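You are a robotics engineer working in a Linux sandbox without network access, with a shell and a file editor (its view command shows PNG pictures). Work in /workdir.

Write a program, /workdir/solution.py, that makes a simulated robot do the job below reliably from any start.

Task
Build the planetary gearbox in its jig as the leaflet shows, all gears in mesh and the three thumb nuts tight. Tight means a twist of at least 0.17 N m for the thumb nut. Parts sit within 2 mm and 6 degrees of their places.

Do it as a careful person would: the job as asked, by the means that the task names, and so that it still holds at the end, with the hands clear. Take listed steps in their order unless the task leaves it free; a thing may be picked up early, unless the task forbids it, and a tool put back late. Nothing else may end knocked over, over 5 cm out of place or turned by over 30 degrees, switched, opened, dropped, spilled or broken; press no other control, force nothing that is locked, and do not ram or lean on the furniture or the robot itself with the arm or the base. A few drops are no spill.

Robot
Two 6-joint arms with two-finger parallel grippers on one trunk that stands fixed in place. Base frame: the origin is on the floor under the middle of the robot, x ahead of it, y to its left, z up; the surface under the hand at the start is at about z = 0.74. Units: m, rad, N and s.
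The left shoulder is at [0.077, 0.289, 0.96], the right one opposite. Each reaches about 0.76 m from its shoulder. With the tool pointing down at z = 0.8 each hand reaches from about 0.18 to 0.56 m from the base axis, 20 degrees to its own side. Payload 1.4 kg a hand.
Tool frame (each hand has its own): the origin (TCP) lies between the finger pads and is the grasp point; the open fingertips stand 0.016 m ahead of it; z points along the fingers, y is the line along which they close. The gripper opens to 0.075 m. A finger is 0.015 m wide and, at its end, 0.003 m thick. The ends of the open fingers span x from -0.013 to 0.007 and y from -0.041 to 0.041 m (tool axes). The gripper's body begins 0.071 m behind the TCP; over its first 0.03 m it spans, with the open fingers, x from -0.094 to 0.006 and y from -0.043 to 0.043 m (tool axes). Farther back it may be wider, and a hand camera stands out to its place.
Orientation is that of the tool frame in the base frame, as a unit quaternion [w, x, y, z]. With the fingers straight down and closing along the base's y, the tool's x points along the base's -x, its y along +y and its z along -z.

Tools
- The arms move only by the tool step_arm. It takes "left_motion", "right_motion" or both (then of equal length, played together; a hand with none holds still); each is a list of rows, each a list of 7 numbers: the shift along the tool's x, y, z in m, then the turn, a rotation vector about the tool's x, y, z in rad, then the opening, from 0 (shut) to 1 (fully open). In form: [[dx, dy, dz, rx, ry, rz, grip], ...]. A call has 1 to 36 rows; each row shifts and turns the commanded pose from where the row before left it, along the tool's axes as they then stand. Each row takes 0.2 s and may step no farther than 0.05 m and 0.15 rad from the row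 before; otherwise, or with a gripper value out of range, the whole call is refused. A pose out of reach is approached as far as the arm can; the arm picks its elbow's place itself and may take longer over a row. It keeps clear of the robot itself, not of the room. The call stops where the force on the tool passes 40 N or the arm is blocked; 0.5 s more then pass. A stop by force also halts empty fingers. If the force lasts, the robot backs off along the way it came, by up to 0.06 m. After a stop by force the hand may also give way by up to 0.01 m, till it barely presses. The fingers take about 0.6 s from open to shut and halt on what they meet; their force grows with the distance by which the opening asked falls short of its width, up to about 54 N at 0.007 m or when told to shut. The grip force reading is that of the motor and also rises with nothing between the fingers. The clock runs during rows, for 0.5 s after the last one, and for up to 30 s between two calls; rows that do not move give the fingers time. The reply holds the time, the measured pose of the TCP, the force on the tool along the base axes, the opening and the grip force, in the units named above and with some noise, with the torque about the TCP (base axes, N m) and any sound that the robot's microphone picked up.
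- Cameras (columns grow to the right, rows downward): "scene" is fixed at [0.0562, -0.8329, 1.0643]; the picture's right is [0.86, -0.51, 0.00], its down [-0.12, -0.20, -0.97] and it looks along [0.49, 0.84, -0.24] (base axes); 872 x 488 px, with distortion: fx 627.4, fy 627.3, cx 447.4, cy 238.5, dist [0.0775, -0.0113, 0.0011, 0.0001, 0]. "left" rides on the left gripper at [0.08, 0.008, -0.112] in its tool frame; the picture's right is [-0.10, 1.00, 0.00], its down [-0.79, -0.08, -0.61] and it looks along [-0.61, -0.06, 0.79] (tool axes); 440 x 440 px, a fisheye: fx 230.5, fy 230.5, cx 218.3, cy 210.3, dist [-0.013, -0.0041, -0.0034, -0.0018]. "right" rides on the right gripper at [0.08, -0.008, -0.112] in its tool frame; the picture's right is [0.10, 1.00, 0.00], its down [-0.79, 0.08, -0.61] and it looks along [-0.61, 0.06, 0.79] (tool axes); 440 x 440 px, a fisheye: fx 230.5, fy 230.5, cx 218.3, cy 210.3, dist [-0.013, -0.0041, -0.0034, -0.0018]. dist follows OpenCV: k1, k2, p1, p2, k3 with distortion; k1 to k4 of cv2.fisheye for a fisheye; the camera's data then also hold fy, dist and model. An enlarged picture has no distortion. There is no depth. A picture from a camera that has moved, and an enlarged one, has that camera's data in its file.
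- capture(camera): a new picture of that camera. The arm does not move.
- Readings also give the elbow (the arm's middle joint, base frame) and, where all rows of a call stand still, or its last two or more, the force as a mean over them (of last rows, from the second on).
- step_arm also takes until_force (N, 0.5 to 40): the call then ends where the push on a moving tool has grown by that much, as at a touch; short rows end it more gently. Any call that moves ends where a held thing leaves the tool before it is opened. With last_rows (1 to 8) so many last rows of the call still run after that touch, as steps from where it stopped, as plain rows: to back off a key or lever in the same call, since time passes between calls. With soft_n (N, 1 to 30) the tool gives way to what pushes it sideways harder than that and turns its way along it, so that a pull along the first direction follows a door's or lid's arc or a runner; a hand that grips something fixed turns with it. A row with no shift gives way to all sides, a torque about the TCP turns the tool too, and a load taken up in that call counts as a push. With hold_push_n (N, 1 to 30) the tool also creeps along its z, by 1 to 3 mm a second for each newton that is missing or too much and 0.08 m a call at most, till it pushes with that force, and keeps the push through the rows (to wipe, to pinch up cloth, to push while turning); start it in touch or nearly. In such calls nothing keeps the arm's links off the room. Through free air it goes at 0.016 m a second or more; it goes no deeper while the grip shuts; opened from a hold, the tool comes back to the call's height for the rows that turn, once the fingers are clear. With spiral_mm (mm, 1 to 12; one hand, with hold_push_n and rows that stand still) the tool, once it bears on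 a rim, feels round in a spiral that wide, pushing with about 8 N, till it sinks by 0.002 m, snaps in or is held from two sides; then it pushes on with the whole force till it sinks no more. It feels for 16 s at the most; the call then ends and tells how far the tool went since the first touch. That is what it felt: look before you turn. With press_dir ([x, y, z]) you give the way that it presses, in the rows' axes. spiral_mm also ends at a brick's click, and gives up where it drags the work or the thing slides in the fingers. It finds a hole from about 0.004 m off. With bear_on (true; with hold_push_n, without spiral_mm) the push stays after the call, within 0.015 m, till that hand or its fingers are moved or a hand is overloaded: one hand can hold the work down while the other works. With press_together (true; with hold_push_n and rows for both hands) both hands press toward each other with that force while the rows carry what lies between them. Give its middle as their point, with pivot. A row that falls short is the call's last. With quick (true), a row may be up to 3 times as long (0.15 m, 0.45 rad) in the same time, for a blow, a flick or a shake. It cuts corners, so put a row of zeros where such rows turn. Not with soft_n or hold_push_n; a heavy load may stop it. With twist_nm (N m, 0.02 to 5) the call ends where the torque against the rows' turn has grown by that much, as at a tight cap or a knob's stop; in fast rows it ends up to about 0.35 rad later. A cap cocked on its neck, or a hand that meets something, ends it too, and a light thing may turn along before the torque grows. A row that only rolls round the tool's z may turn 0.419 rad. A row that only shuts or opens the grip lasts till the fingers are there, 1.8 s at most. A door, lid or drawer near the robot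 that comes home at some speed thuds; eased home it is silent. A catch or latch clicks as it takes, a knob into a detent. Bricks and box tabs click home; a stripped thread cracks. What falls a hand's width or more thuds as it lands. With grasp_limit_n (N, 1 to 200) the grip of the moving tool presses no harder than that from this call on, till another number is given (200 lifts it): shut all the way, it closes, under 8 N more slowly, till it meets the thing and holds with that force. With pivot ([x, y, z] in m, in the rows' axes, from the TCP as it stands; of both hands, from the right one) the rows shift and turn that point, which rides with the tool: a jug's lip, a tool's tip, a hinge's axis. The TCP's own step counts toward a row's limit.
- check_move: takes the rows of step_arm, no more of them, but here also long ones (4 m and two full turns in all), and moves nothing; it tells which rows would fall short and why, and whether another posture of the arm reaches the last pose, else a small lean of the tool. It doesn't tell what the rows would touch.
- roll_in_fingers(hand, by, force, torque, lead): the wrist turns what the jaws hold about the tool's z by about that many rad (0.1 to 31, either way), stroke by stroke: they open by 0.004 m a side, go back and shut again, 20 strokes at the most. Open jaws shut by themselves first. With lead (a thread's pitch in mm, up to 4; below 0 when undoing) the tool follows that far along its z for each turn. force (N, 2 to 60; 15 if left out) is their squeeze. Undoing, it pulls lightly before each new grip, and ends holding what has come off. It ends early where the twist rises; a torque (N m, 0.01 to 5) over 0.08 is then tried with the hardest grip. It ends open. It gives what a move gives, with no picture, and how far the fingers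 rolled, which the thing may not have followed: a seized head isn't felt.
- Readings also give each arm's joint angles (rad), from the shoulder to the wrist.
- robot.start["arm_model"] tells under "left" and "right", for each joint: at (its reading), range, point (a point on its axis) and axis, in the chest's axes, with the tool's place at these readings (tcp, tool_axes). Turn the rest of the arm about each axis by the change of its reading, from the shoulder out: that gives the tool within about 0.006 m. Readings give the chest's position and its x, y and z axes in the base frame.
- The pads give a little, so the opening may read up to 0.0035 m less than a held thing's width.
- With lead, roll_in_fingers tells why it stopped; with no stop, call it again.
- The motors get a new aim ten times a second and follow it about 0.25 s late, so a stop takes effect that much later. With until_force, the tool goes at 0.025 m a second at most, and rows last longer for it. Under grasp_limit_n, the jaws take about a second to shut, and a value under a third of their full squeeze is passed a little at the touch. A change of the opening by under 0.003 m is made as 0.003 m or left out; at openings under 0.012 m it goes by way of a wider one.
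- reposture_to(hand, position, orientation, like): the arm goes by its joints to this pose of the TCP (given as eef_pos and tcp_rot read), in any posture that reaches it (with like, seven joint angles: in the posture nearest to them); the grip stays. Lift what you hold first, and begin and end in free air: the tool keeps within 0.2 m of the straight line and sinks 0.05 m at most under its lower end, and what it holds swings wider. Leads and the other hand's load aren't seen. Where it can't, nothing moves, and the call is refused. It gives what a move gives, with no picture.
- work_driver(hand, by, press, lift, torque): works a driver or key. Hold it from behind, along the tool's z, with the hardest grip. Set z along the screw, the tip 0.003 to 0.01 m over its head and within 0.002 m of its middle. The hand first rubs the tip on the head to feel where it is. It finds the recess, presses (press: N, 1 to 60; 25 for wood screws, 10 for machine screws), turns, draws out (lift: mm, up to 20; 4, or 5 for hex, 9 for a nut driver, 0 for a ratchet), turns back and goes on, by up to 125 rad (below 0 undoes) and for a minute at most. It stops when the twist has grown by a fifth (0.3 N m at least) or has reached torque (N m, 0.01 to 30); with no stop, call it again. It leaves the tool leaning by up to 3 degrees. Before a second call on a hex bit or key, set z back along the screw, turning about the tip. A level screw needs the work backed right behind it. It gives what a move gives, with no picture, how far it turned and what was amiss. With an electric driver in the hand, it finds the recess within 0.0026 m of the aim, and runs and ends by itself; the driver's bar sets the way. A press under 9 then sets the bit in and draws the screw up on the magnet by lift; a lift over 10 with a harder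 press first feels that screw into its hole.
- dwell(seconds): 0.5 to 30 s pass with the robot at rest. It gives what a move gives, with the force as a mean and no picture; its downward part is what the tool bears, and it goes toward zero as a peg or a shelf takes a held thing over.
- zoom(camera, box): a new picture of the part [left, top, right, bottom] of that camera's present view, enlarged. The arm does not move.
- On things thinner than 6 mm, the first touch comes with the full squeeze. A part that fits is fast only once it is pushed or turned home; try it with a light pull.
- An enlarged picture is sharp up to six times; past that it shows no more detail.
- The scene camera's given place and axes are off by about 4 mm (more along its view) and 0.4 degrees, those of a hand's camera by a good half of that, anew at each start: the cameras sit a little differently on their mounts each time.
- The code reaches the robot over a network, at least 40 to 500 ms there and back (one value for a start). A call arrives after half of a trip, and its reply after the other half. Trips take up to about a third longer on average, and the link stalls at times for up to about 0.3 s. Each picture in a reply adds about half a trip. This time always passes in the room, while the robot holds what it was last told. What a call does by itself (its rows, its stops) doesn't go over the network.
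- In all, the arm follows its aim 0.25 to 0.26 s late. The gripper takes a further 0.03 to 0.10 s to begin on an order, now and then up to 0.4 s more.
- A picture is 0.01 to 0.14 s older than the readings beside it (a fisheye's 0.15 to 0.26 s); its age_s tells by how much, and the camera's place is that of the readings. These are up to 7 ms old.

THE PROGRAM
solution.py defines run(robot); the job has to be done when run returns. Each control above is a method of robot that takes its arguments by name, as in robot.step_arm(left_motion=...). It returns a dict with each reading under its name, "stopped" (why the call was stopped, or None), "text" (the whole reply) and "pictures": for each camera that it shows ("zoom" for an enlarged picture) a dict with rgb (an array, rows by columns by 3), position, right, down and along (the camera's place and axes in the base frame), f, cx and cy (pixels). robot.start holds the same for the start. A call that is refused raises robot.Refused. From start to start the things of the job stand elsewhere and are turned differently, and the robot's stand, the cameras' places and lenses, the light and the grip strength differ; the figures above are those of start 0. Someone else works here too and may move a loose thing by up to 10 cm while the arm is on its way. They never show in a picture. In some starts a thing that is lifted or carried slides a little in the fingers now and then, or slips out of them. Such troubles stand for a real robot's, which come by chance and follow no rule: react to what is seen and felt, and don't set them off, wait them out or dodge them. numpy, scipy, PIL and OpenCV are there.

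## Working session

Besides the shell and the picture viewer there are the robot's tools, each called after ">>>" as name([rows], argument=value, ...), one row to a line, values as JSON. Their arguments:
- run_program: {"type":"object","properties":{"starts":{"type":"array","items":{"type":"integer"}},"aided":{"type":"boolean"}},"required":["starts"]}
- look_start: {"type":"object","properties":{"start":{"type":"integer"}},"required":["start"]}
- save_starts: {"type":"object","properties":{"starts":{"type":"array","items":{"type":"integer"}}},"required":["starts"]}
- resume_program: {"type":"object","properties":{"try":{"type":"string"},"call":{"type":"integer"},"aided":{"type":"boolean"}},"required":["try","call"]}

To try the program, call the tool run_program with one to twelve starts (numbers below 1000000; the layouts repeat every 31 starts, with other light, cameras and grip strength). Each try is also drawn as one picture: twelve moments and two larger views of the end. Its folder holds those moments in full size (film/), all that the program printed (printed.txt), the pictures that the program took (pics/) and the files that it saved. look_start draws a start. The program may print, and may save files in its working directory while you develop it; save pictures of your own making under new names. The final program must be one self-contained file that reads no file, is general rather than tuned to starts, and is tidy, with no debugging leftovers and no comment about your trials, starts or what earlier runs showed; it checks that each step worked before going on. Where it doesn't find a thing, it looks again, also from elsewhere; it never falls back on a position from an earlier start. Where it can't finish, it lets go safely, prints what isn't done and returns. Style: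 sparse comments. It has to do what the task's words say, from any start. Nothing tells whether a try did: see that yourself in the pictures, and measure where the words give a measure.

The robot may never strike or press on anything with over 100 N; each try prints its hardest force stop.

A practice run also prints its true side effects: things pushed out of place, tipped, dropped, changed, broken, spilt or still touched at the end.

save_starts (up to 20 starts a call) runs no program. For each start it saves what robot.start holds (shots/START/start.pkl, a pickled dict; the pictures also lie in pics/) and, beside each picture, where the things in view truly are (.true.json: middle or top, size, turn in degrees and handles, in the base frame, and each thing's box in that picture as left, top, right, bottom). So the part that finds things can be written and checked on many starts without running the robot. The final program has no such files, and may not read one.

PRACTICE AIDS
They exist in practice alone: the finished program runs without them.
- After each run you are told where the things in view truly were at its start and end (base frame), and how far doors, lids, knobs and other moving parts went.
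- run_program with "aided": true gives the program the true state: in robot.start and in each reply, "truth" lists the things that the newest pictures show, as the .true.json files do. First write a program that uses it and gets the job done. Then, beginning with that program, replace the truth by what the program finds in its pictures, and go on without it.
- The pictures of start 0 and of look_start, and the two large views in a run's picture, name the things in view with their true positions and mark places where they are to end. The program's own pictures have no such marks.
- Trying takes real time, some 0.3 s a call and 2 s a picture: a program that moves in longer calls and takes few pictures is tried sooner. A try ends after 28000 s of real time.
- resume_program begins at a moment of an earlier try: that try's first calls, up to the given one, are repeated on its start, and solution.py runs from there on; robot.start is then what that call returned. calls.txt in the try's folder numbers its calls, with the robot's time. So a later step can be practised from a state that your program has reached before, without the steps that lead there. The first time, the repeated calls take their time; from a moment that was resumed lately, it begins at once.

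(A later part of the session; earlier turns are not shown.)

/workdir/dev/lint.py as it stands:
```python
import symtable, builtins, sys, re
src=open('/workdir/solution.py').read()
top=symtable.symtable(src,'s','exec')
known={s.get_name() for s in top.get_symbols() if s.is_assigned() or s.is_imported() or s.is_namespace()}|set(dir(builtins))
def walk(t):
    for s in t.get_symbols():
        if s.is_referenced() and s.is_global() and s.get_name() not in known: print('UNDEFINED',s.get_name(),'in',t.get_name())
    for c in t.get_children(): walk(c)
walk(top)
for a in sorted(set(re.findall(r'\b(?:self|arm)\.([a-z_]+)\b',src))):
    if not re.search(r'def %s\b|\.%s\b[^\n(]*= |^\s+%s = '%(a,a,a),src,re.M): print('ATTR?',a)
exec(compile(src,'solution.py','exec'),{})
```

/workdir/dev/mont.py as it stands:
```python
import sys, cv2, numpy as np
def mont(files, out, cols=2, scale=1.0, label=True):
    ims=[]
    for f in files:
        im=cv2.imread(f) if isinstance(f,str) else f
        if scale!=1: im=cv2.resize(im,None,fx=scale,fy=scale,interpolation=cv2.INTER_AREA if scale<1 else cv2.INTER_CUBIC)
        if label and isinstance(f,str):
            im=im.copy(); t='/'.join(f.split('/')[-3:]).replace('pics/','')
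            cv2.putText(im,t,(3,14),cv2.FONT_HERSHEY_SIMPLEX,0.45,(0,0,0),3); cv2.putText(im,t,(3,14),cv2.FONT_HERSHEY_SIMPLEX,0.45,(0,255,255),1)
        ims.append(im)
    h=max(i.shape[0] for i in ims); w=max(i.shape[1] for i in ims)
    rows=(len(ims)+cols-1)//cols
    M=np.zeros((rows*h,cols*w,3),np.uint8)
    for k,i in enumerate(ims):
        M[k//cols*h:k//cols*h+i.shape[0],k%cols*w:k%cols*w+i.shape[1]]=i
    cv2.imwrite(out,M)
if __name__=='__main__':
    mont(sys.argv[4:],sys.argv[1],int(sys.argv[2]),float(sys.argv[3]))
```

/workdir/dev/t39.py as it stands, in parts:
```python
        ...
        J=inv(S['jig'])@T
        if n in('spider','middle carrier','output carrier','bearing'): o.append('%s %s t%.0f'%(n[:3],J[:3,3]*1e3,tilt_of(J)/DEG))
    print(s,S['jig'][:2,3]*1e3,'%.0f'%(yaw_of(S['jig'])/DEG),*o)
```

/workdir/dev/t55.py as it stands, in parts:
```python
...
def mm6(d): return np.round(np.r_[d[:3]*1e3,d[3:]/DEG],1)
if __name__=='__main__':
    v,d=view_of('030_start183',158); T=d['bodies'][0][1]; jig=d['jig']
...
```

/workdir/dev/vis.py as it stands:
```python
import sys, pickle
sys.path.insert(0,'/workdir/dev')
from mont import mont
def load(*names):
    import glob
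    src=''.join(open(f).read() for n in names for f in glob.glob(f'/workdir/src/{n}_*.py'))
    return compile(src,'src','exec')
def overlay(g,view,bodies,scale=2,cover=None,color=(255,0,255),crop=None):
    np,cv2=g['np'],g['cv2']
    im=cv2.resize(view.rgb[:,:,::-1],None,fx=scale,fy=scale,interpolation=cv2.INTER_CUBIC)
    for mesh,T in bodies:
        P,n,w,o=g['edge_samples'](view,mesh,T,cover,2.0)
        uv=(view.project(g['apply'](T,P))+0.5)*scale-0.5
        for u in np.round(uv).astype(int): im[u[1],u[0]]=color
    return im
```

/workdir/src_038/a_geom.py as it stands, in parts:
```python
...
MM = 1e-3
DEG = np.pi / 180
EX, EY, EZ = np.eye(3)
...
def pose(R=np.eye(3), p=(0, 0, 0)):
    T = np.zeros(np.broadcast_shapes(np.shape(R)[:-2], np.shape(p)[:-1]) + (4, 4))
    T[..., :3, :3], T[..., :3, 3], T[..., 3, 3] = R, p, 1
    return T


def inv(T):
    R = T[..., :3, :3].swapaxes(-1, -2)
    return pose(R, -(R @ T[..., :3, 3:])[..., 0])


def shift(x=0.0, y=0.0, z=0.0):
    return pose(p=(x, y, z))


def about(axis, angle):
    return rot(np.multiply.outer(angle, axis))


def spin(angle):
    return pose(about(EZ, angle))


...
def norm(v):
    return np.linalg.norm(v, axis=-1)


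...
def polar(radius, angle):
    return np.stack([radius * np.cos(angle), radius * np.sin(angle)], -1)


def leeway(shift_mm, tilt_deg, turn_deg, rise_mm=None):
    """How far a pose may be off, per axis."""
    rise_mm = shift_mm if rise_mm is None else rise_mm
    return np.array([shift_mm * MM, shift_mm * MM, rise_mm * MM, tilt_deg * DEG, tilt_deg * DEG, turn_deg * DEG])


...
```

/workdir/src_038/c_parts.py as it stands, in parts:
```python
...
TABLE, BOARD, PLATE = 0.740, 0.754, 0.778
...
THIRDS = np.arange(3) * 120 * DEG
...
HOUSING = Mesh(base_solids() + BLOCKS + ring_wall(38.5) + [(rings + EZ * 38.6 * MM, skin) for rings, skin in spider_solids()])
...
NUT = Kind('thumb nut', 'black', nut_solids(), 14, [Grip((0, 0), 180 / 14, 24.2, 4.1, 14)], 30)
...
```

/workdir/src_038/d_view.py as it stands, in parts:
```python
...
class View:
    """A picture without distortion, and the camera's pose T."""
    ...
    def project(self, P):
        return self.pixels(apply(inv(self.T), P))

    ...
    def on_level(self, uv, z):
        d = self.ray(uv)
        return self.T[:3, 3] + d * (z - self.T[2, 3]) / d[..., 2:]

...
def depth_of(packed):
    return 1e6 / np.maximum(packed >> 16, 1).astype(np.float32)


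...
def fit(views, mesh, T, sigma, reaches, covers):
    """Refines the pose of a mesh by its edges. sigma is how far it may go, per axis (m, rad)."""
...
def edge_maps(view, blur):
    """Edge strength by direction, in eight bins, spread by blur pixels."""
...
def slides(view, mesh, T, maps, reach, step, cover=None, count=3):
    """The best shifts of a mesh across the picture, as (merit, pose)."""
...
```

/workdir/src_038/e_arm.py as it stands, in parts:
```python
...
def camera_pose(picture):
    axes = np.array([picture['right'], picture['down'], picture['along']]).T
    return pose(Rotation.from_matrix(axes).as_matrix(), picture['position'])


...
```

View /workdir/dev/ends_038.png

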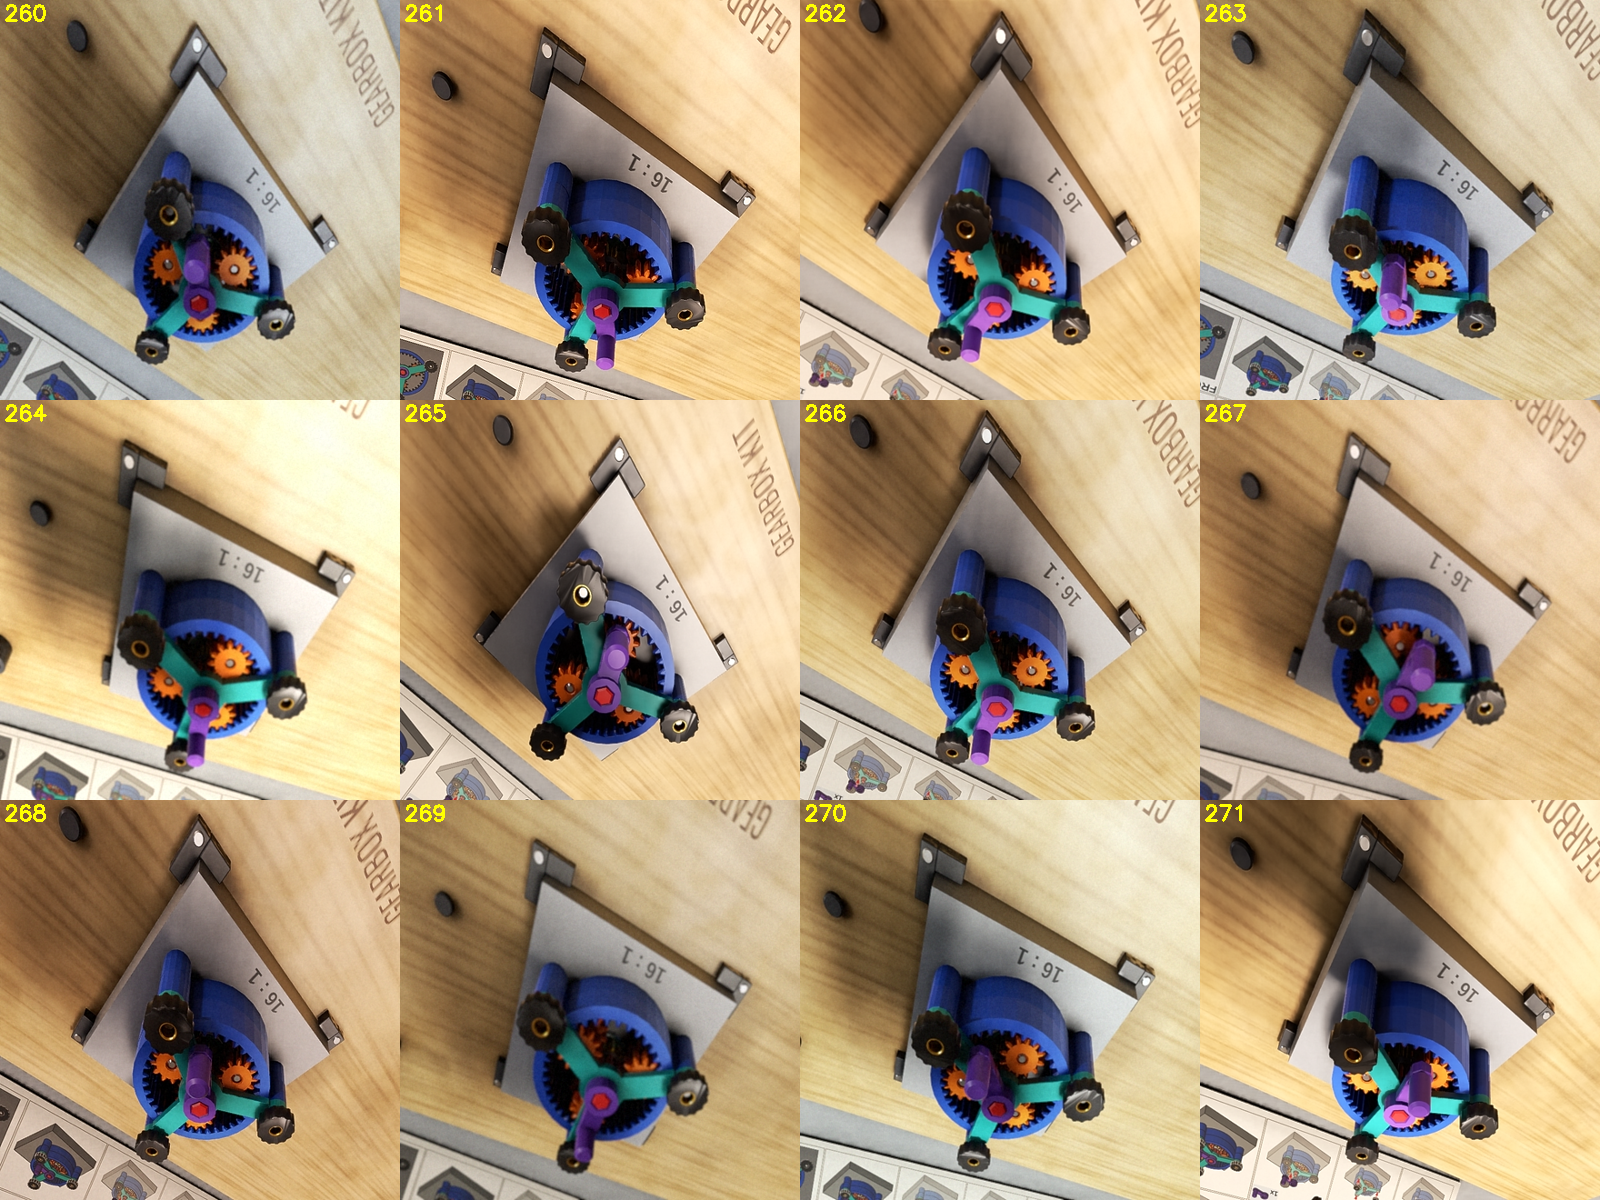

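View /workdir/dev/board_271.png

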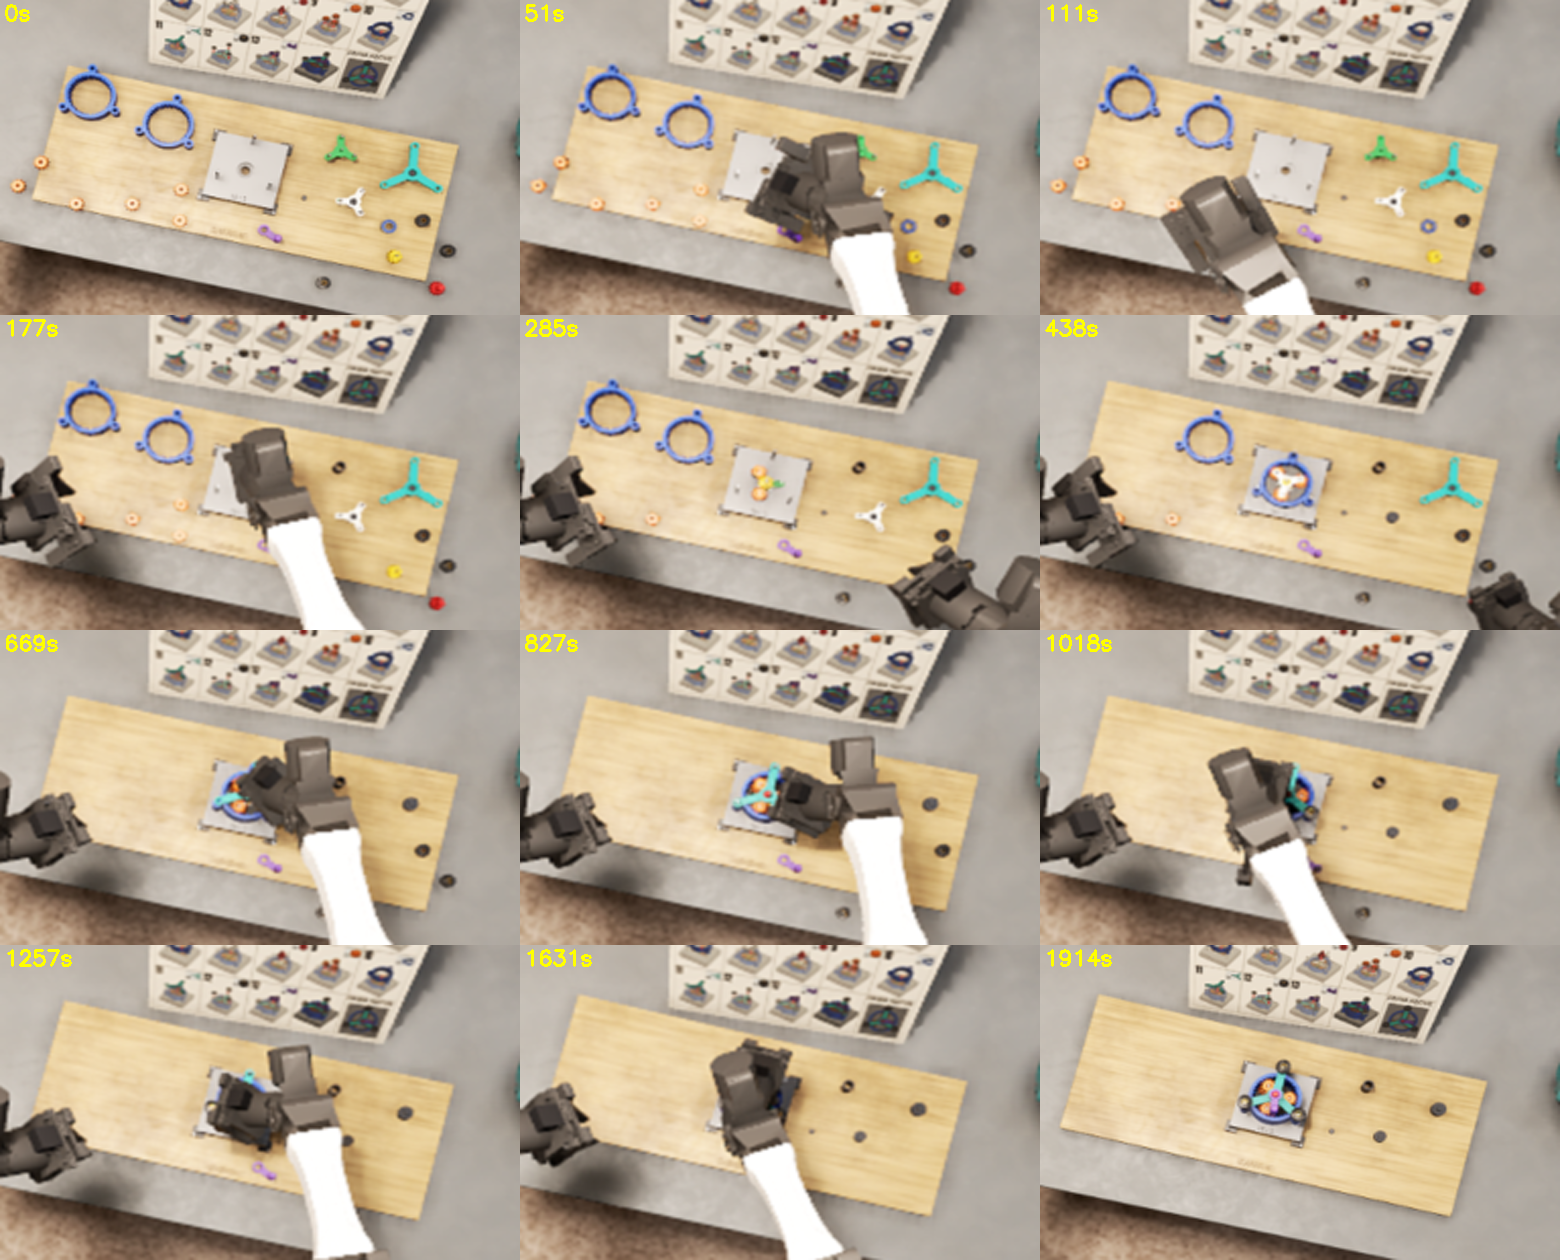

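```bash
cd /workdir; for s in $(seq 260 271); do echo -n "$s: "; cut -d' ' -f4- runs/038_start$s/calls.txt | sed 's/[0-9.]\+/N/g' | sort | uniq -c | sort -rn | cut -c1-110 | tr '\n' ';'; echo; done; cat runs/038_start271/pics/993_zoom.json; echo; sed -n 1,60p src/d_view.py
```

```text
260:     707 step_arm;    485 zoom;
261:     755 step_arm;    504 zoom;
262:     607 step_arm;    429 zoom;
263:     823 step_arm;    523 zoom;
264:     614 step_arm;    443 zoom;
265:     610 step_arm;    404 zoom;
266:     685 step_arm;    453 zoom;
267:     691 step_arm;    444 zoom;
268:     798 step_arm;    528 zoom;
269:     718 step_arm;    469 zoom;
270:     753 step_arm;    525 zoom;
271:     869 step_arm;    584 zoom;
{"position": [0.5589, -0.1291, 0.8577], "right": [-0.9982, -0.0122, -0.059], "down": [-0.0595, 0.0481, 0.9971], "along": [-0.0093, 0.9988, -0.0488], "f": 1350.9, "cx": 375.9, "cy": 333.1, "age_s": 0.233}

# ---------------------------------------------------------------- pictures and model fitting

NEAR = 0.02


class View:
    """A picture without distortion, and the camera's pose T."""

    def __init__(self, rgb, f, cx, cy, T):
        self.rgb, self.f, self.centre, self.T = rgb, f, np.array([cx, cy], float), T
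        self.h, self.w = rgb.shape[:2]
        self.soft = cv2.GaussianBlur(np.sqrt(rgb.astype(np.float32) + 12) * 16, (0, 0), 0.8)
        self.colours = {}

    def pixels(self, X):
        return X[..., :2] / np.maximum(X[..., 2:], 1e-4) * self.f + self.centre

    def project(self, P):
        return self.pixels(apply(inv(self.T), P))

    def ray(self, uv):
        uv = np.asarray(uv, float)
        return unit(np.concatenate([(uv - self.centre) / self.f, np.ones_like(uv[..., :1])], -1) @ self.T[:3, :3].T)

    def on_level(self, uv, z):
        d = self.ray(uv)
        return self.T[:3, 3] + d * (z - self.T[2, 3]) / d[..., 2:]

    def inside(self, uv, margin=0):
        return ((uv >= margin) & (uv <= np.array([self.w, self.h]) - 1 - margin)).all(-1)

    def turned(self, R, middle, cell, half):
        """This picture as a camera with the axes R would see it, about a point and at a given size of a pixel there."""
        X = (middle - self.T[:3, 3]) @ R
        f, centre = X[2] / cell, half - X[:2] / cell
        rays = np.dstack(np.meshgrid(np.arange(2 * half + 1) - centre[0], np.arange(2 * half + 1) - centre[1], f))
        source = self.pixels(rays @ R.T @ self.T[:3, :3]).astype(np.float32)
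        rgb = cv2.GaussianBlur(self.rgb, (0, 0), max(0.4 * self.f / f, 0.3))
        view = View(cv2.remap(rgb, source, None, cv2.INTER_LINEAR, borderMode=cv2.BORDER_REPLICATE), f, *centre, pose(R, self.T[:3, 3]))
        view.hand = cv2.remap(self.hand, source, None, cv2.INTER_NEAREST)
        return view

    def draw(self, mesh, T):
        """Nearness and face number of a mesh at each pixel, packed into one integer."""
        M = inv(self.T) @ T
        X, normals = apply(M, mesh.points), mesh.normals @ M[:3, :3].T
        offset = np.einsum('ij,ij->i', normals, apply(M, mesh.middles))
        faces = np.flatnonzero((offset < -1e-7) & (X[mesh.quads, 2] > NEAR).all(1))
        uv = self.pixels(X)[mesh.quads[faces]]
        top = np.ceil(uv[..., 1].min(1).clip(0, self.h)).astype(int)
        bottom = np.ceil(uv[..., 1].max(1).clip(0, self.h)).astype(int)
        k, row = ragged(bottom - top)
        y = top[k] + row
        a, b = uv[k], np.roll(uv, -1, 1)[k]
        rise = b[..., 1] - a[..., 1]
        t = (y[:, None] - a[..., 1]) / np.where(rise == 0, 1e-12, rise)
        x = a[..., 0] + t * (b[..., 0] - a[..., 0])
        crossed = (t >= 0) & (t <= 1)
        left = np.ceil(np.where(crossed, x, 1e9).min(1).clip(0, self.w)).astype(int)
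```

```bash
cd /workdir; cat dev/sheet.py dev/p2c.py; grep -n "^def \|^class " src/d_view.py src/dd_find.py
```

```text
import sys,glob,os,cv2,numpy as np
# usage: sheet.py run first last [step] size=.. cols=..
run=sys.argv[1]; opt=dict(a.split('=') for a in sys.argv if '=' in a); a=[x for x in sys.argv[2:] if '=' not in x]
fs=sorted(glob.glob(run+'/pics/*_zoom.png'),key=lambda f:int(os.path.basename(f).split('_')[0]))
num=lambda f:int(os.path.basename(f).split('_')[0])
sel=[]
for x in a:
    if '-' in x: lo,hi=map(int,x.split('-')); sel+=[f for f in fs if lo<=num(f)<=hi]
    else: sel+=[f for f in fs if num(f)==int(x)]
sel=sel[::int(opt.get('step',1))]
S=int(opt.get('size',200)); C=int(opt.get('cols',8))
ims=[]
for f in sel:
    im=cv2.resize(cv2.imread(f),(S,S),interpolation=cv2.INTER_AREA); cv2.putText(im,str(num(f)),(3,14),0,0.5,(0,0,0),3); cv2.putText(im,str(num(f)),(3,14),0,0.5,(0,255,255),1); ims.append(im)
while len(ims)%C: ims.append(np.zeros((S,S,3),np.uint8))
cv2.imwrite('dev/a.png',np.vstack([np.hstack(ims[i:i+C]) for i in range(0,len(ims),C)])); print(len(sel))
import sys,glob,os
run=sys.argv[1]; pics=sorted(int(os.path.basename(f).split('_')[0]) for f in glob.glob(run+'/pics/*_zoom.png'))
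calls=[l.split() for l in open(run+'/calls.txt') if 'zoom' in l]
for p,c in zip(pics,calls):
    if int(sys.argv[2])<=p<=int(sys.argv[3]): print('pic',p,'call',c[0],c[1],end='; ')
print()
src/d_view.py:7:class View:
src/d_view.py:81:def depth_of(packed):
src/d_view.py:85:def face_of(packed):
src/d_view.py:89:def edge_samples(view, mesh, T, cover, spacing):
src/d_view.py:130:def edge_strength(view, uv, normal, reach):
src/d_view.py:141:def edge_hits(strength, count=3):
src/d_view.py:152:class Fit:
src/d_view.py:159:def fit(views, mesh, T, sigma, reaches, covers):
src/d_view.py:192:def ranged(view, side, mesh, T, cover):
src/d_view.py:203:def edge_maps(view, blur):
src/d_view.py:215:def slides(view, mesh, T, maps, reach, step, cover=None, count=3):
src/dd_find.py:8:def ramp(x, none, full):
src/dd_find.py:12:def colour_map(view, colour, distance):
src/dd_find.py:35:def patches(view, kind, T, rim):
src/dd_find.py:44:def aspects(kind):
src/dd_find.py:67:def alike(kind, A, B, apart, angle):
src/dd_find.py:73:def guesses(view, kind, middle, reach, counts=(3, 7)):
src/dd_find.py:109:def match(view, kind, starts, cover):
```

```bash
cd /workdir; cat > dev/t52.py <<'EOF'
# offline check of a run's end: each nut's height over its seat, from the last pictures
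from vis import *
import glob,json,os
exec(load('a','b','c','d','dd','e'))
def pics(run): return sorted(glob.glob(run+'/pics/*_zoom.png'),key=lambda f:int(os.path.basename(f).split('_')[0]))
def getv(f):
    j=json.load(open(f[:-3]+'json')); v=View(cv2.imread(f)[:,:,::-1].copy(),j['f'],j['cx'],j['cy'],camera_pose(j)); v.hand=np.full((v.h,v.w),9.,np.float32); return v
def housing(v,guess,reach=110):
    maps=edge_maps(v,2.5)
    S=sorted((c for a in (-6,-3,0,3,6) for c in slides(v,HOUSING,guess@spin(a*DEG),maps,reach,3,v.hand)),key=lambda c:-c[0])[:6]
    return max((fit([v],HOUSING,T,leeway(20,5,5),(14,10,6,3,2),[v.hand]) for _,T in S),key=lambda f:f.score)
JIG={260:(.49,.02),261:(.59,-.08),262:(.49,.07),263:(.59,.02),264:(.49,.02),265:(.44,-.13),266:(.49,.02),267:(.54,-.08),268:(.589,-.13),269:(.54,-.13),270:(.59,-.13),271:(.609,-.005)}
if __name__=='__main__':
    for s,xy in JIG.items():
        v=getv(pics(f'runs/038_start{s}')[-1]); h=housing(v,shift(*xy,PLATE)); out=[]
        cover=depth_of(v.cover([(HOUSING,h.T)]))+0.001
        for a in THIRDS:
            st=[h.T@pose(about(EZ,y*DEG),(*polar(0.052,a),(44.6+dz)*MM)) for dz in (0,2.5,5) for y in (0,9,17)]
            b=max((fit([v],NUT.mesh,T,leeway(0.2,0.5,10,3),(9,5,3),[cover]) for T in st),key=lambda f:f.score)
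            out.append('%+.1f(%.2f)'%((inv(h.T)@b.T)[2,3]*1e3-44.6,b.score))
        print(s,'housing %.2f'%h.score,'nut over seat mm:',*out,flush=True)
EOF
OMP_NUM_THREADS=1 timeout 500 python dev/t52.py
```

```text
260 housing 0.53 nut over seat mm: +0.7(0.59) -0.4(0.62) -0.5(0.59)
261 housing 0.58 nut over seat mm: +0.2(0.71) +0.5(0.72) +0.4(0.72)
262 housing 0.53 nut over seat mm: +0.0(0.64) +0.2(0.69) -0.7(0.67)
263 housing 0.56 nut over seat mm: +0.1(0.63) +0.2(0.66) -0.4(0.64)
264 housing 0.51 nut over seat mm: +0.6(0.44) +0.1(0.55) -0.0(0.54)
265 housing 0.53 nut over seat mm: -0.1(0.64) -0.1(0.72) +0.0(0.67)
266 housing 0.55 nut over seat mm: -0.0(0.67) +0.2(0.72) -0.6(0.65)
267 housing 0.51 nut over seat mm: +0.1(0.54) +0.5(0.64) -0.1(0.59)
268 housing 0.56 nut over seat mm: +0.2(0.65) +0.6(0.74) +0.1(0.69)
269 housing 0.47 nut over seat mm: +0.9(0.50) +0.4(0.62) -0.2(0.52)
270 housing 0.54 nut over seat mm: +0.1(0.67) +0.2(0.68) -0.1(0.59)
271 housing 0.58 nut over seat mm: +0.3(0.67) +0.4(0.67) -0.0(0.66)
```

```bash
cd /workdir; cat > dev/t53.py <<'EOF'
# the jig's place over time, as the watching hand's pictures show it
from t52 import *
run=sys.argv[1]; calls=[l.split() for l in open(run+'/calls.txt') if 'zoom' in l]; J=shift(float(sys.argv[2]),float(sys.argv[3]),PLATE); n=0
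for f,c in zip(pics(run),calls):
    j=json.load(open(f[:-3]+'json')); d=norm(np.array(j['position'])-J[:3,3])
    if float(c[1])<float(sys.argv[4]) or not 0.42<d<0.53: continue
    n+=1
    if n%int(sys.argv[5]): continue
    v=getv(f); h=housing(v,J,70)
    P=v.on_level(v.project(h.T[:3,3]),PLATE)
    print(os.path.basename(f)[:-9],'call',c[0],'t',c[1],'cam',np.round(np.array(j['position'])*1e3),'score %.2f'%h.score,'jig',np.round(P[:2]*1e3,1),flush=True)
EOF
OMP_NUM_THREADS=1 timeout 500 python dev/t53.py runs/038_start271 0.595 -0.02 700 2
```

```text
616 call 565 t 713.7 cam [ 355.  293. 1042.] score 0.22 jig [631.1 -80.2]
633 call 582 t 729.2 cam [ 355.  293. 1043.] score 0.19 jig [638.  -67.1]
656 call 604 t 765.0 cam [ 355.  293. 1043.] score 0.19 jig [638. -67.]
673 call 620 t 790.7 cam [ 355.  293. 1043.] score 0.19 jig [638.2 -67.4]
687 call 634 t 814.6 cam [ 355.  293. 1043.] score 0.19 jig [638.1 -67.2]
702 call 648 t 839.1 cam [ 355.  293. 1043.] score 0.18 jig [638.1 -67.9]
717 call 663 t 863.8 cam [ 355.  293. 1043.] score 0.18 jig [637.  -67.1]
734 call 679 t 889.3 cam [ 355.  293. 1043.] score 0.17 jig [636.6 -66.7]
749 call 694 t 914.0 cam [ 355.  293. 1043.] score 0.19 jig [638.4 -67.3]
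764 call 708 t 937.9 cam [ 355.  293. 1043.] score 0.18 jig [638.2 -67.1]
785 call 728 t 966.7 cam [ 356.  293. 1043.] score 0.19 jig [638.2 -67.2]Traceback (most recent call last):
  File "/workdir/dev/t53.py", line 9, in <module>
    v=getv(f); h=housing(v,J,70)
                 ~~~~~~~^^^^^^^^
  File "/workdir/dev/t52.py", line 11, in housing
    return max((fit([v],HOUSING,T,leeway(20,5,5),(14,10,6,3,2),[v.hand]) for _,T in S),key=lambda f:f.score)
ValueError: max() iterable argument is empty
```

```bash
cd /workdir; cat > dev/t54.py <<'EOF'
from t52 import *
run=sys.argv[1]; calls=[l.split() for l in open(run+'/calls.txt') if 'zoom' in l]; J=np.array([float(sys.argv[2]),float(sys.argv[3]),PLATE]); ims=[]
for f,c in zip(pics(run),calls):
    j=json.load(open(f[:-3]+'json')); d=norm(np.array(j['position'])-J)
    if not float(sys.argv[4])<float(c[1])<float(sys.argv[5]) or not 0.42<d<0.55: continue
    im=cv2.resize(cv2.imread(f),(200,200),interpolation=cv2.INTER_AREA); t='%s t%.0f'%(os.path.basename(f)[:-9],float(c[1]))
    cv2.putText(im,t,(3,14),0,0.5,(0,0,0),3); cv2.putText(im,t,(3,14),0,0.5,(0,255,255),1); ims.append(im)
print(len(ims)); ims=ims[::int(sys.argv[6])]
while len(ims)%8: ims.append(np.zeros((200,200,3),np.uint8))
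cv2.imwrite('dev/a.png',np.vstack([np.hstack(ims[i:i+8]) for i in range(0,len(ims),8)]))
EOF
python dev/t54.py runs/038_start271 0.595 -0.02 950 1750 1
python - <<'EOF'
import json,glob,os,numpy as np
run='/workdir/runs/038_start271'
P=sorted(glob.glob(run+'/pics/*_zoom.json'),key=lambda f:int(os.path.basename(f).split('_')[0])); calls=[l.split() for l in open(run+'/calls.txt') if 'zoom' in l]
last=None
for f,c in zip(P,calls):
    j=json.load(open(f)); p=np.array(j['position']); t=float(c[1])
    if 950<t<1750 and np.linalg.norm(p-(0.595,-0.02,0.778))<0.3 and (last is None or np.linalg.norm(p-last)>0.0025):
        print(os.path.basename(f)[:-10],'t%.0f'%t,np.round(p*1e3).astype(int).tolist(),end=' | '); last=p
EOF
```

```text
63
773 t952 [557, -211, 892] | 784 t966 [555, -209, 894] | 793 t977 [488, -186, 892] | 814 t1003 [481, -94, 913] | 826 t1011 [481, -92, 899] | 833 t1018 [422, 10, 925] | 838 t1028 [475, -99, 883] | 840 t1031 [423, -21, 887] | 842 t1034 [426, 73, 889] | 844 t1038 [565, -125, 888] | 853 t1052 [566, -127, 864] | 913 t1145 [564, -127, 861] | 930 t1170 [566, -127, 862] | 960 t1217 [564, -127, 860] | 986 t1254 [559, -129, 858] | 1006 t1274 [430, 27, 896] | 1024 t1293 [439, 38, 879] | 1051 t1324 [399, -199, 915] | 1053 t1332 [345, -13, 777] | 1056 t1336 [346, -13, 791] | 1061 t1344 [390, -45, 888] | 1067 t1351 [391, -44, 880] | 1070 t1360 [418, -64, 854] | 1074 t1365 [419, -64, 866] | 1077 t1374 [383, 50, 928] | 1084 t1382 [391, 42, 923] | 1086 t1388 [346, 86, 788] | 1089 t1393 [346, 85, 806] | 1093 t1400 [407, -22, 819] | 1099 t1410 [571, -121, 877] | 1104 t1414 [569, -122, 884] | 1106 t1420 [379, -69, 816] | 1110 t1426 [380, -69, 828] | 1112 t1431 [351, -190, 800] | 1117 t1440 [569, -118, 862] | 1122 t1444 [545, -95, 864] | 1132 t1450 [542, -93, 848]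 | 1139 t1458 [506, 4, 872] | 1144 t1466 [546, -96, 862] | 1146 t1469 [521, -47, 868] | 1149 t1472 [512, 7, 869] | 1151 t1475 [589, -127, 867] | 1159 t1485 [591, -131, 848] | 1169 t1497 [591, -132, 850] | 1187 t1518 [589, -131, 847] | 1211 t1548 [592, -132, 850] | 1244 t1584 [589, -132, 848] | 1252 t1593 [589, -132, 845] | 1261 t1604 [590, -132, 848] | 1331 t1685 [589, -132, 844] | 1356 t1715 [590, -132, 847] | 1372 t1733 [589, -132, 844] | 
```

View /workdir/dev/a.png

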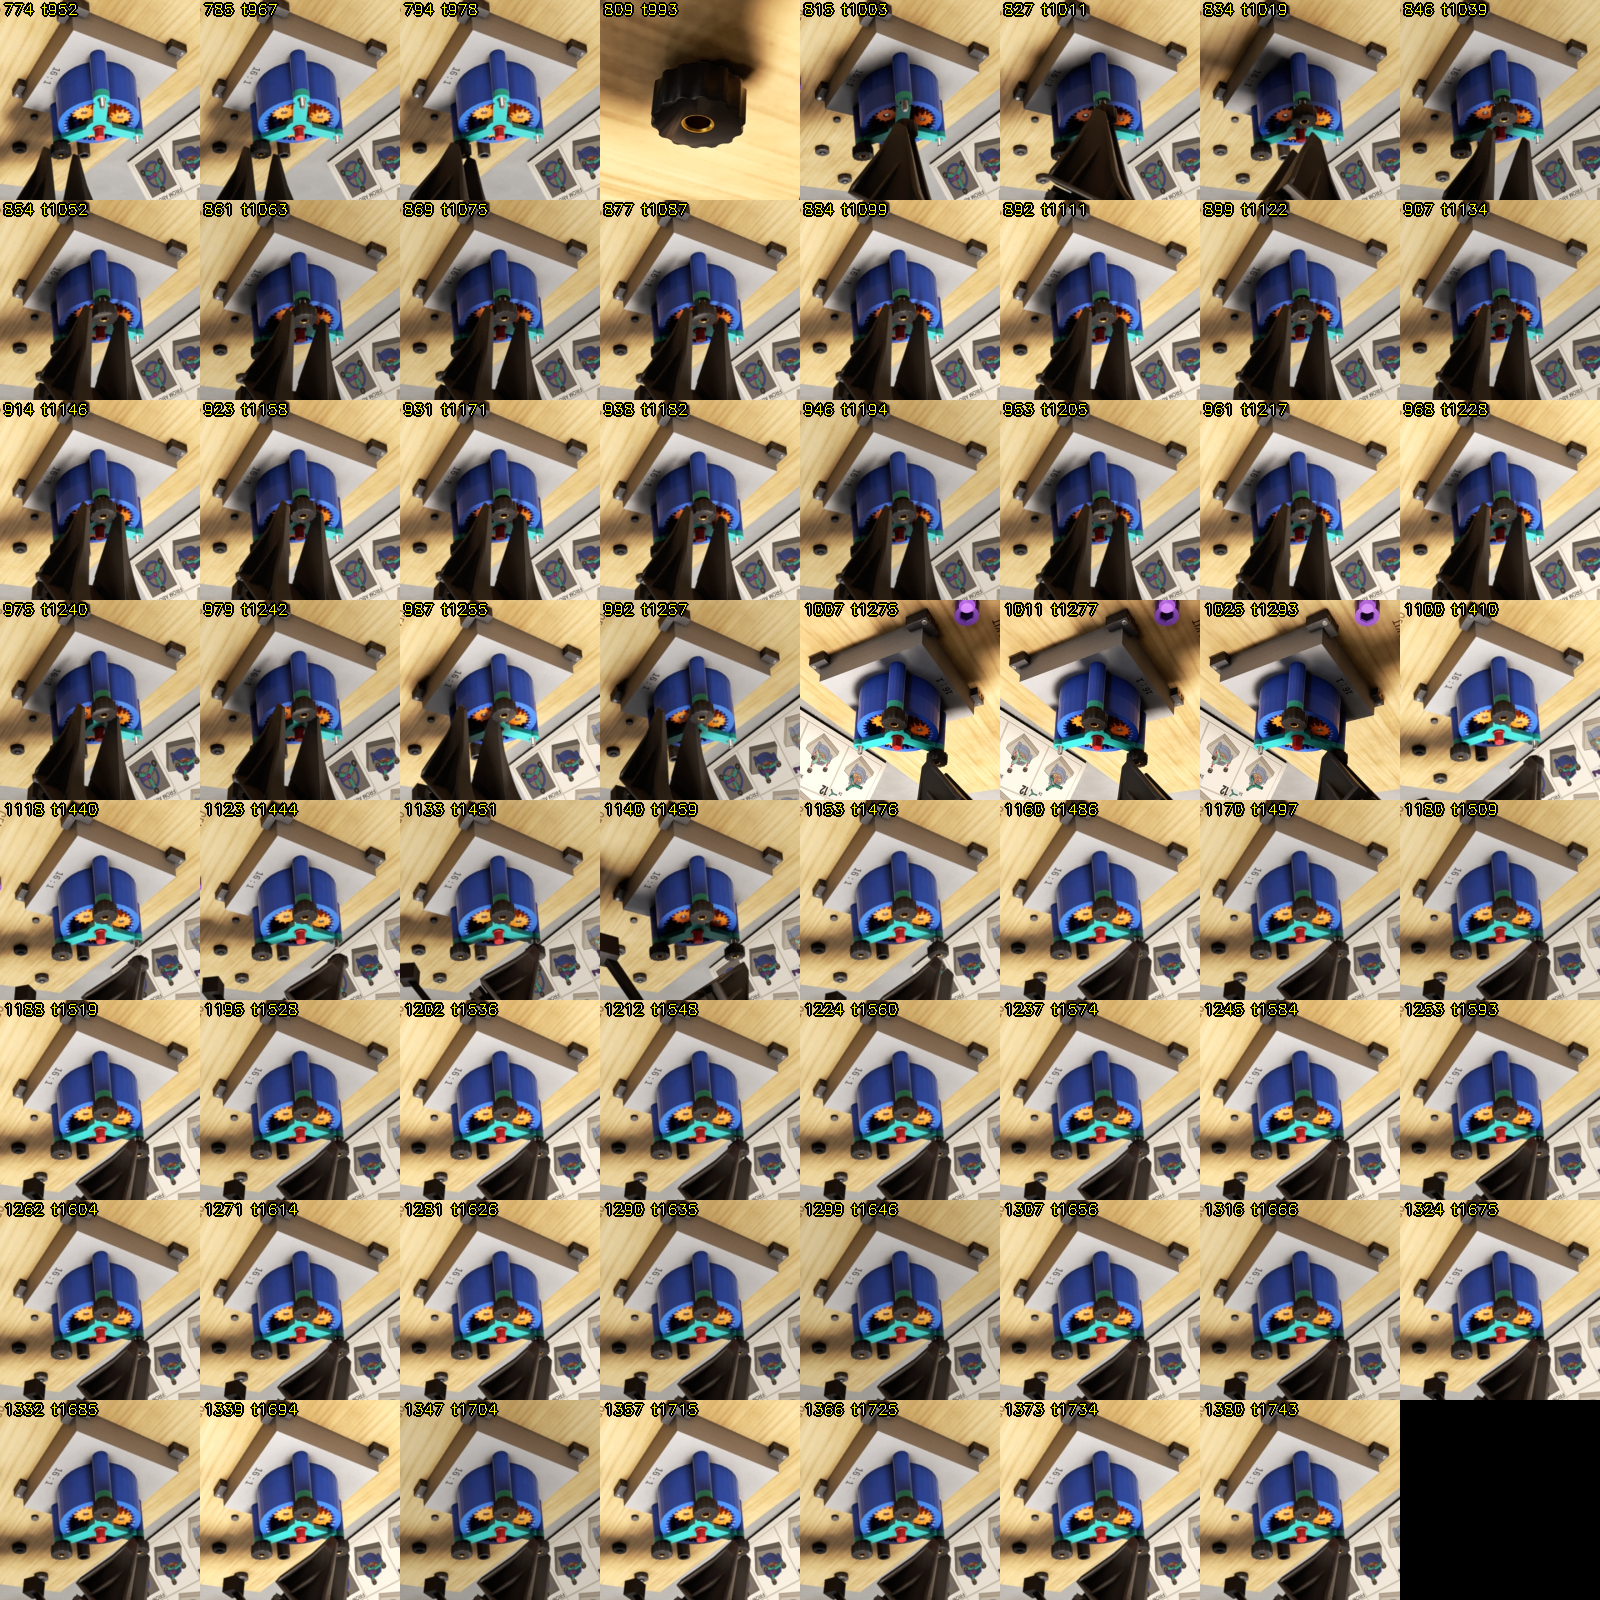

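```bash
cd /workdir; awk '$2>1226 && $2<1296 {printf "%s:%s%s ", $1,$2,($4=="zoom"?"z":"")}' runs/038_start271/calls.txt; echo; python - <<'EOF'
import json,glob,os,numpy as np
run='/workdir/runs/038_start271'
P=sorted(glob.glob(run+'/pics/*_zoom.json'),key=lambda f:int(os.path.basename(f).split('_')[0])); calls=[l.split() for l in open(run+'/calls.txt') if 'zoom' in l]
for f,c in zip(P,calls):
    j=json.load(open(f)); t=float(c[1])
    if 1226<t<1280: print(os.path.basename(f)[:-10],'call',c[0],'t%.1f'%t,np.round(np.array(j['position'])*1e3).astype(int).tolist())
EOF
python dev/sheet.py runs/038_start271 974-1012 size=260 cols=6
```

```text
905:1228.2 906:1228.2z 907:1228.5z 908:1228.8z 909:1229.9 910:1230.9 911:1234.5 912:1239.3 913:1239.4z 914:1239.7z 915:1240.0z 916:1241.3 917:1241.5z 918:1241.8z 919:1242.1z 920:1243.4 921:1244.3 922:1245.3 923:1249.1 924:1254.1 925:1254.2z 926:1254.9z 927:1255.3z 928:1256.6 929:1256.7z 930:1256.9z 931:1257.2z 932:1258.5 933:1259.7 934:1260.5 935:1261.3 936:1262.1 937:1262.9 938:1263.7 939:1264.6 940:1265.6 941:1267.8 942:1270.9 943:1274.4 944:1274.4z 945:1275.0z 946:1275.5z 947:1276.8 948:1276.9z 949:1277.1z 950:1277.4z 951:1278.7 952:1280.2 953:1281.2 954:1282.0 955:1282.8 956:1283.7 957:1284.5 958:1285.3 959:1286.2 960:1289.0 961:1293.0 962:1293.1z 963:1293.4z 964:1293.7z 965:1294.7 966:1295.5 
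967 call 906 t1228.2 [564, -127, 859]
968 call 907 t1228.5 [356, 293, 1042]
969 call 908 t1228.8 [564, -127, 859]
974 call 913 t1239.4 [566, -127, 859]
975 call 914 t1239.7 [356, 293, 1042]
976 call 915 t1240.0 [566, -127, 859]
978 call 917 t1241.5 [566, -127, 859]
979 call 918 t1241.8 [356, 293, 1042]
980 call 919 t1242.1 [566, -127, 859]
986 call 925 t1254.2 [559, -129, 858]
987 call 926 t1254.9 [356, 293, 1042]
988 call 927 t1255.3 [559, -129, 858]
991 call 929 t1256.7 [559, -129, 858]
992 call 930 t1256.9 [356, 293, 1042]
993 call 931 t1257.2 [559, -129, 858]
1006 call 944 t1274.4 [430, 27, 896]
1007 call 945 t1275.0 [364, -341, 1036]
1008 call 946 t1275.5 [430, 27, 896]
1010 call 948 t1276.9 [430, 27, 896]
1011 call 949 t1277.1 [364, -341, 1036]
1012 call 950 t1277.4 [430, 27, 896]
18
```

View /workdir/dev/a.png

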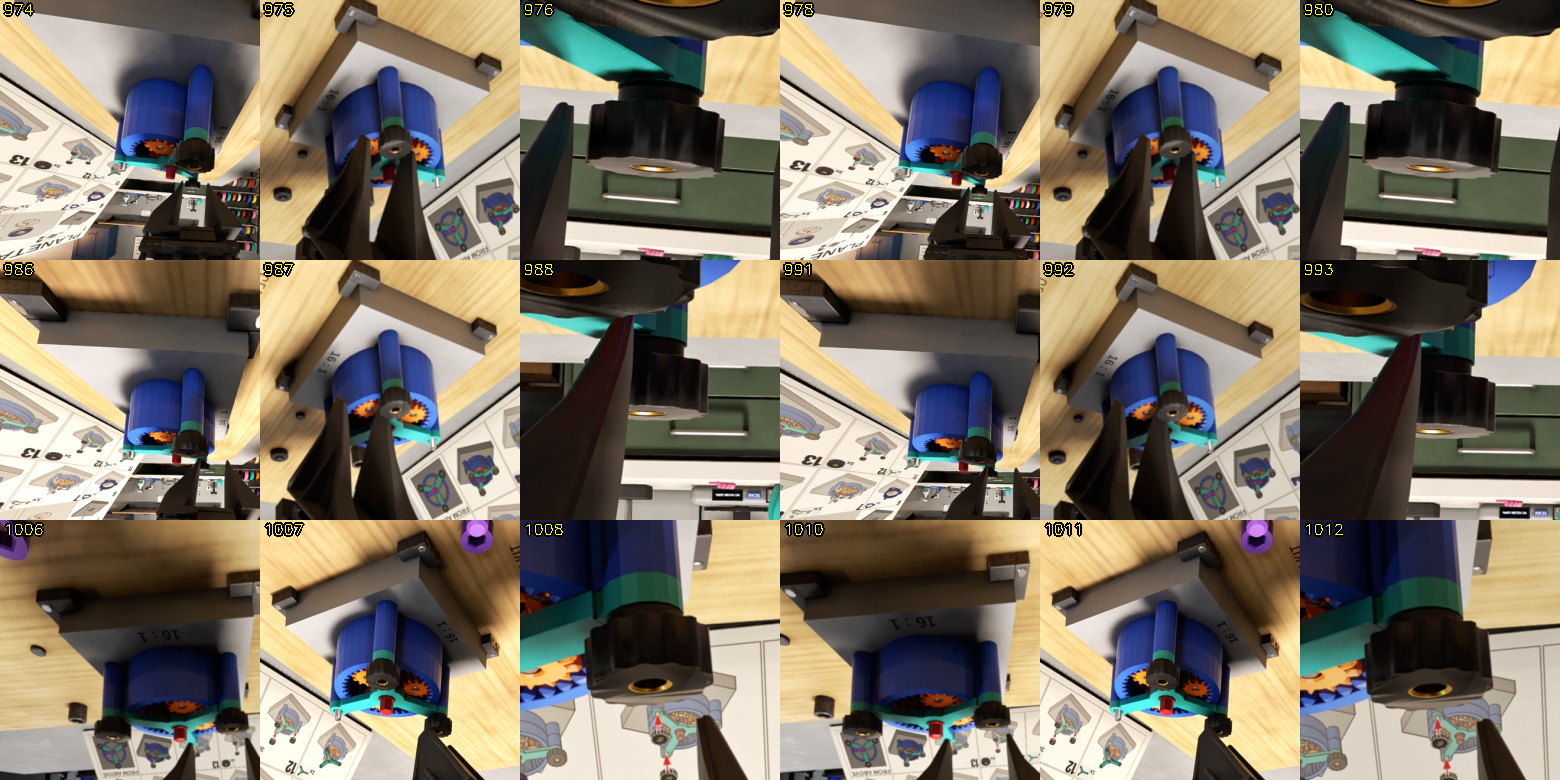

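```bash
cd /workdir; python - <<'EOF'
import json,glob,os,numpy as np
for s in range(260,272):
    run='/workdir/runs/038_start%d'%s
    P=sorted(glob.glob(run+'/pics/*_zoom.json'),key=lambda f:int(os.path.basename(f).split('_')[0])); calls=[l.split() for l in open(run+'/calls.txt') if 'zoom' in l]
    out=[]
    for f,c in zip(P,calls):
        j=json.load(open(f)); p=np.array(j['position']); a=np.array(j['along']); d=(p[2]-0.76)/max(-a[2],1e-3)
        half=220/j['f']*d
        if float(c[1])>62 and 0.125<half<0.175 and 0.3<d<0.47 and j['f']<760 and a[2]<-0.5: out.append('%s(t%.0f)'%(os.path.basename(f)[:-10],float(c[1])))
    print(s,' '.join(out))
EOF
echo; grep -n "#" solution.py | grep -v "# -----" ; grep -n "^import\|^from\|print(" solution.py; python dev/lint.py; python dev/sheet.py runs/038_start260 250-400 step=3 size=200 cols=8
```

```text
260 346(t386) 358(t402) 580(t693) 588(t706) 646(t770) 656(t776) 687(t816) 700(t825) 712(t846) 714(t850)
261 054(t65)
262 053(t64) 056(t70) 332(t366) 496(t544) 567(t630) 591(t660) 597(t674) 598(t674) 723(t894) 736(t904) 1056(t1424)
263 
264 315(t431) 341(t471) 425(t578) 441(t595) 533(t727) 535(t728) 547(t742) 557(t758) 569(t769) 581(t792) 583(t796) 587(t807) 588(t807) 747(t1109) 1045(t1683) 1049(t1686) 1065(t1708)
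265 277(t346) 288(t361) 299(t376) 310(t392) 378(t475) 391(t487) 498(t630) 509(t646) 731(t1013) 1072(t1611)
266 055(t85) 059(t92) 061(t96) 095(t144) 506(t756) 590(t872) 606(t904) 608(t905) 620(t919) 622(t921) 630(t940) 643(t952) 654(t975) 656(t979) 660(t990) 687(t1043) 696(t1060) 715(t1097) 724(t1114) 731(t1130) 738(t1146) 764(t1198) 823(t1299) 1161(t1952)
267 557(t655) 570(t664)
268 054(t72)
269 659(t789) 670(t796) 834(t1074) 836(t1077)
270 431(t634) 449(t659) 671(t1013) 683(t1025)
271 

220:BOARD_SIZE = 0.135, 0.35      # half its depth and half its width
221:TABLE_EDGE = -0.222           # from the jig's middle
616:PATCH = 18      # a part's radius in a search patch, in cells
748:# Expected size of an arm's errors: joint zeros, the place and turn of its foot, the turn of its camera.
825:    # motion
916:    # pictures
1230:    # the jig
1461:EMPTY = 1.2 * MM      # the fingers hold nothing below this opening
1712:DIRECT = 14      # the highest cost at which a part is put in without a regrasp
1713:# The radius and height in mm at which a part can be pressed home.
1822:    # seeing how things stand in the jig
1893:    # the moves
2090:TWIST_STOP = 0.22      # N m: ends a fast stroke
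2091:TIGHT = 0.33           # N m as read, of which up to 0.1 is the joints' friction
2:import itertools
4:import cv2
5:import numpy as np
6:from scipy.spatial.transform import Rotation
2260:                print('While standing back: %s.' % trouble)
2274:        print('The gearbox is built and its thumb nuts are tight.')
2276:        print('Stopped: %s. Not done: %s.' % (trouble, ', '.join(step.kind.name for step in left) or 'the last check'))
21
```

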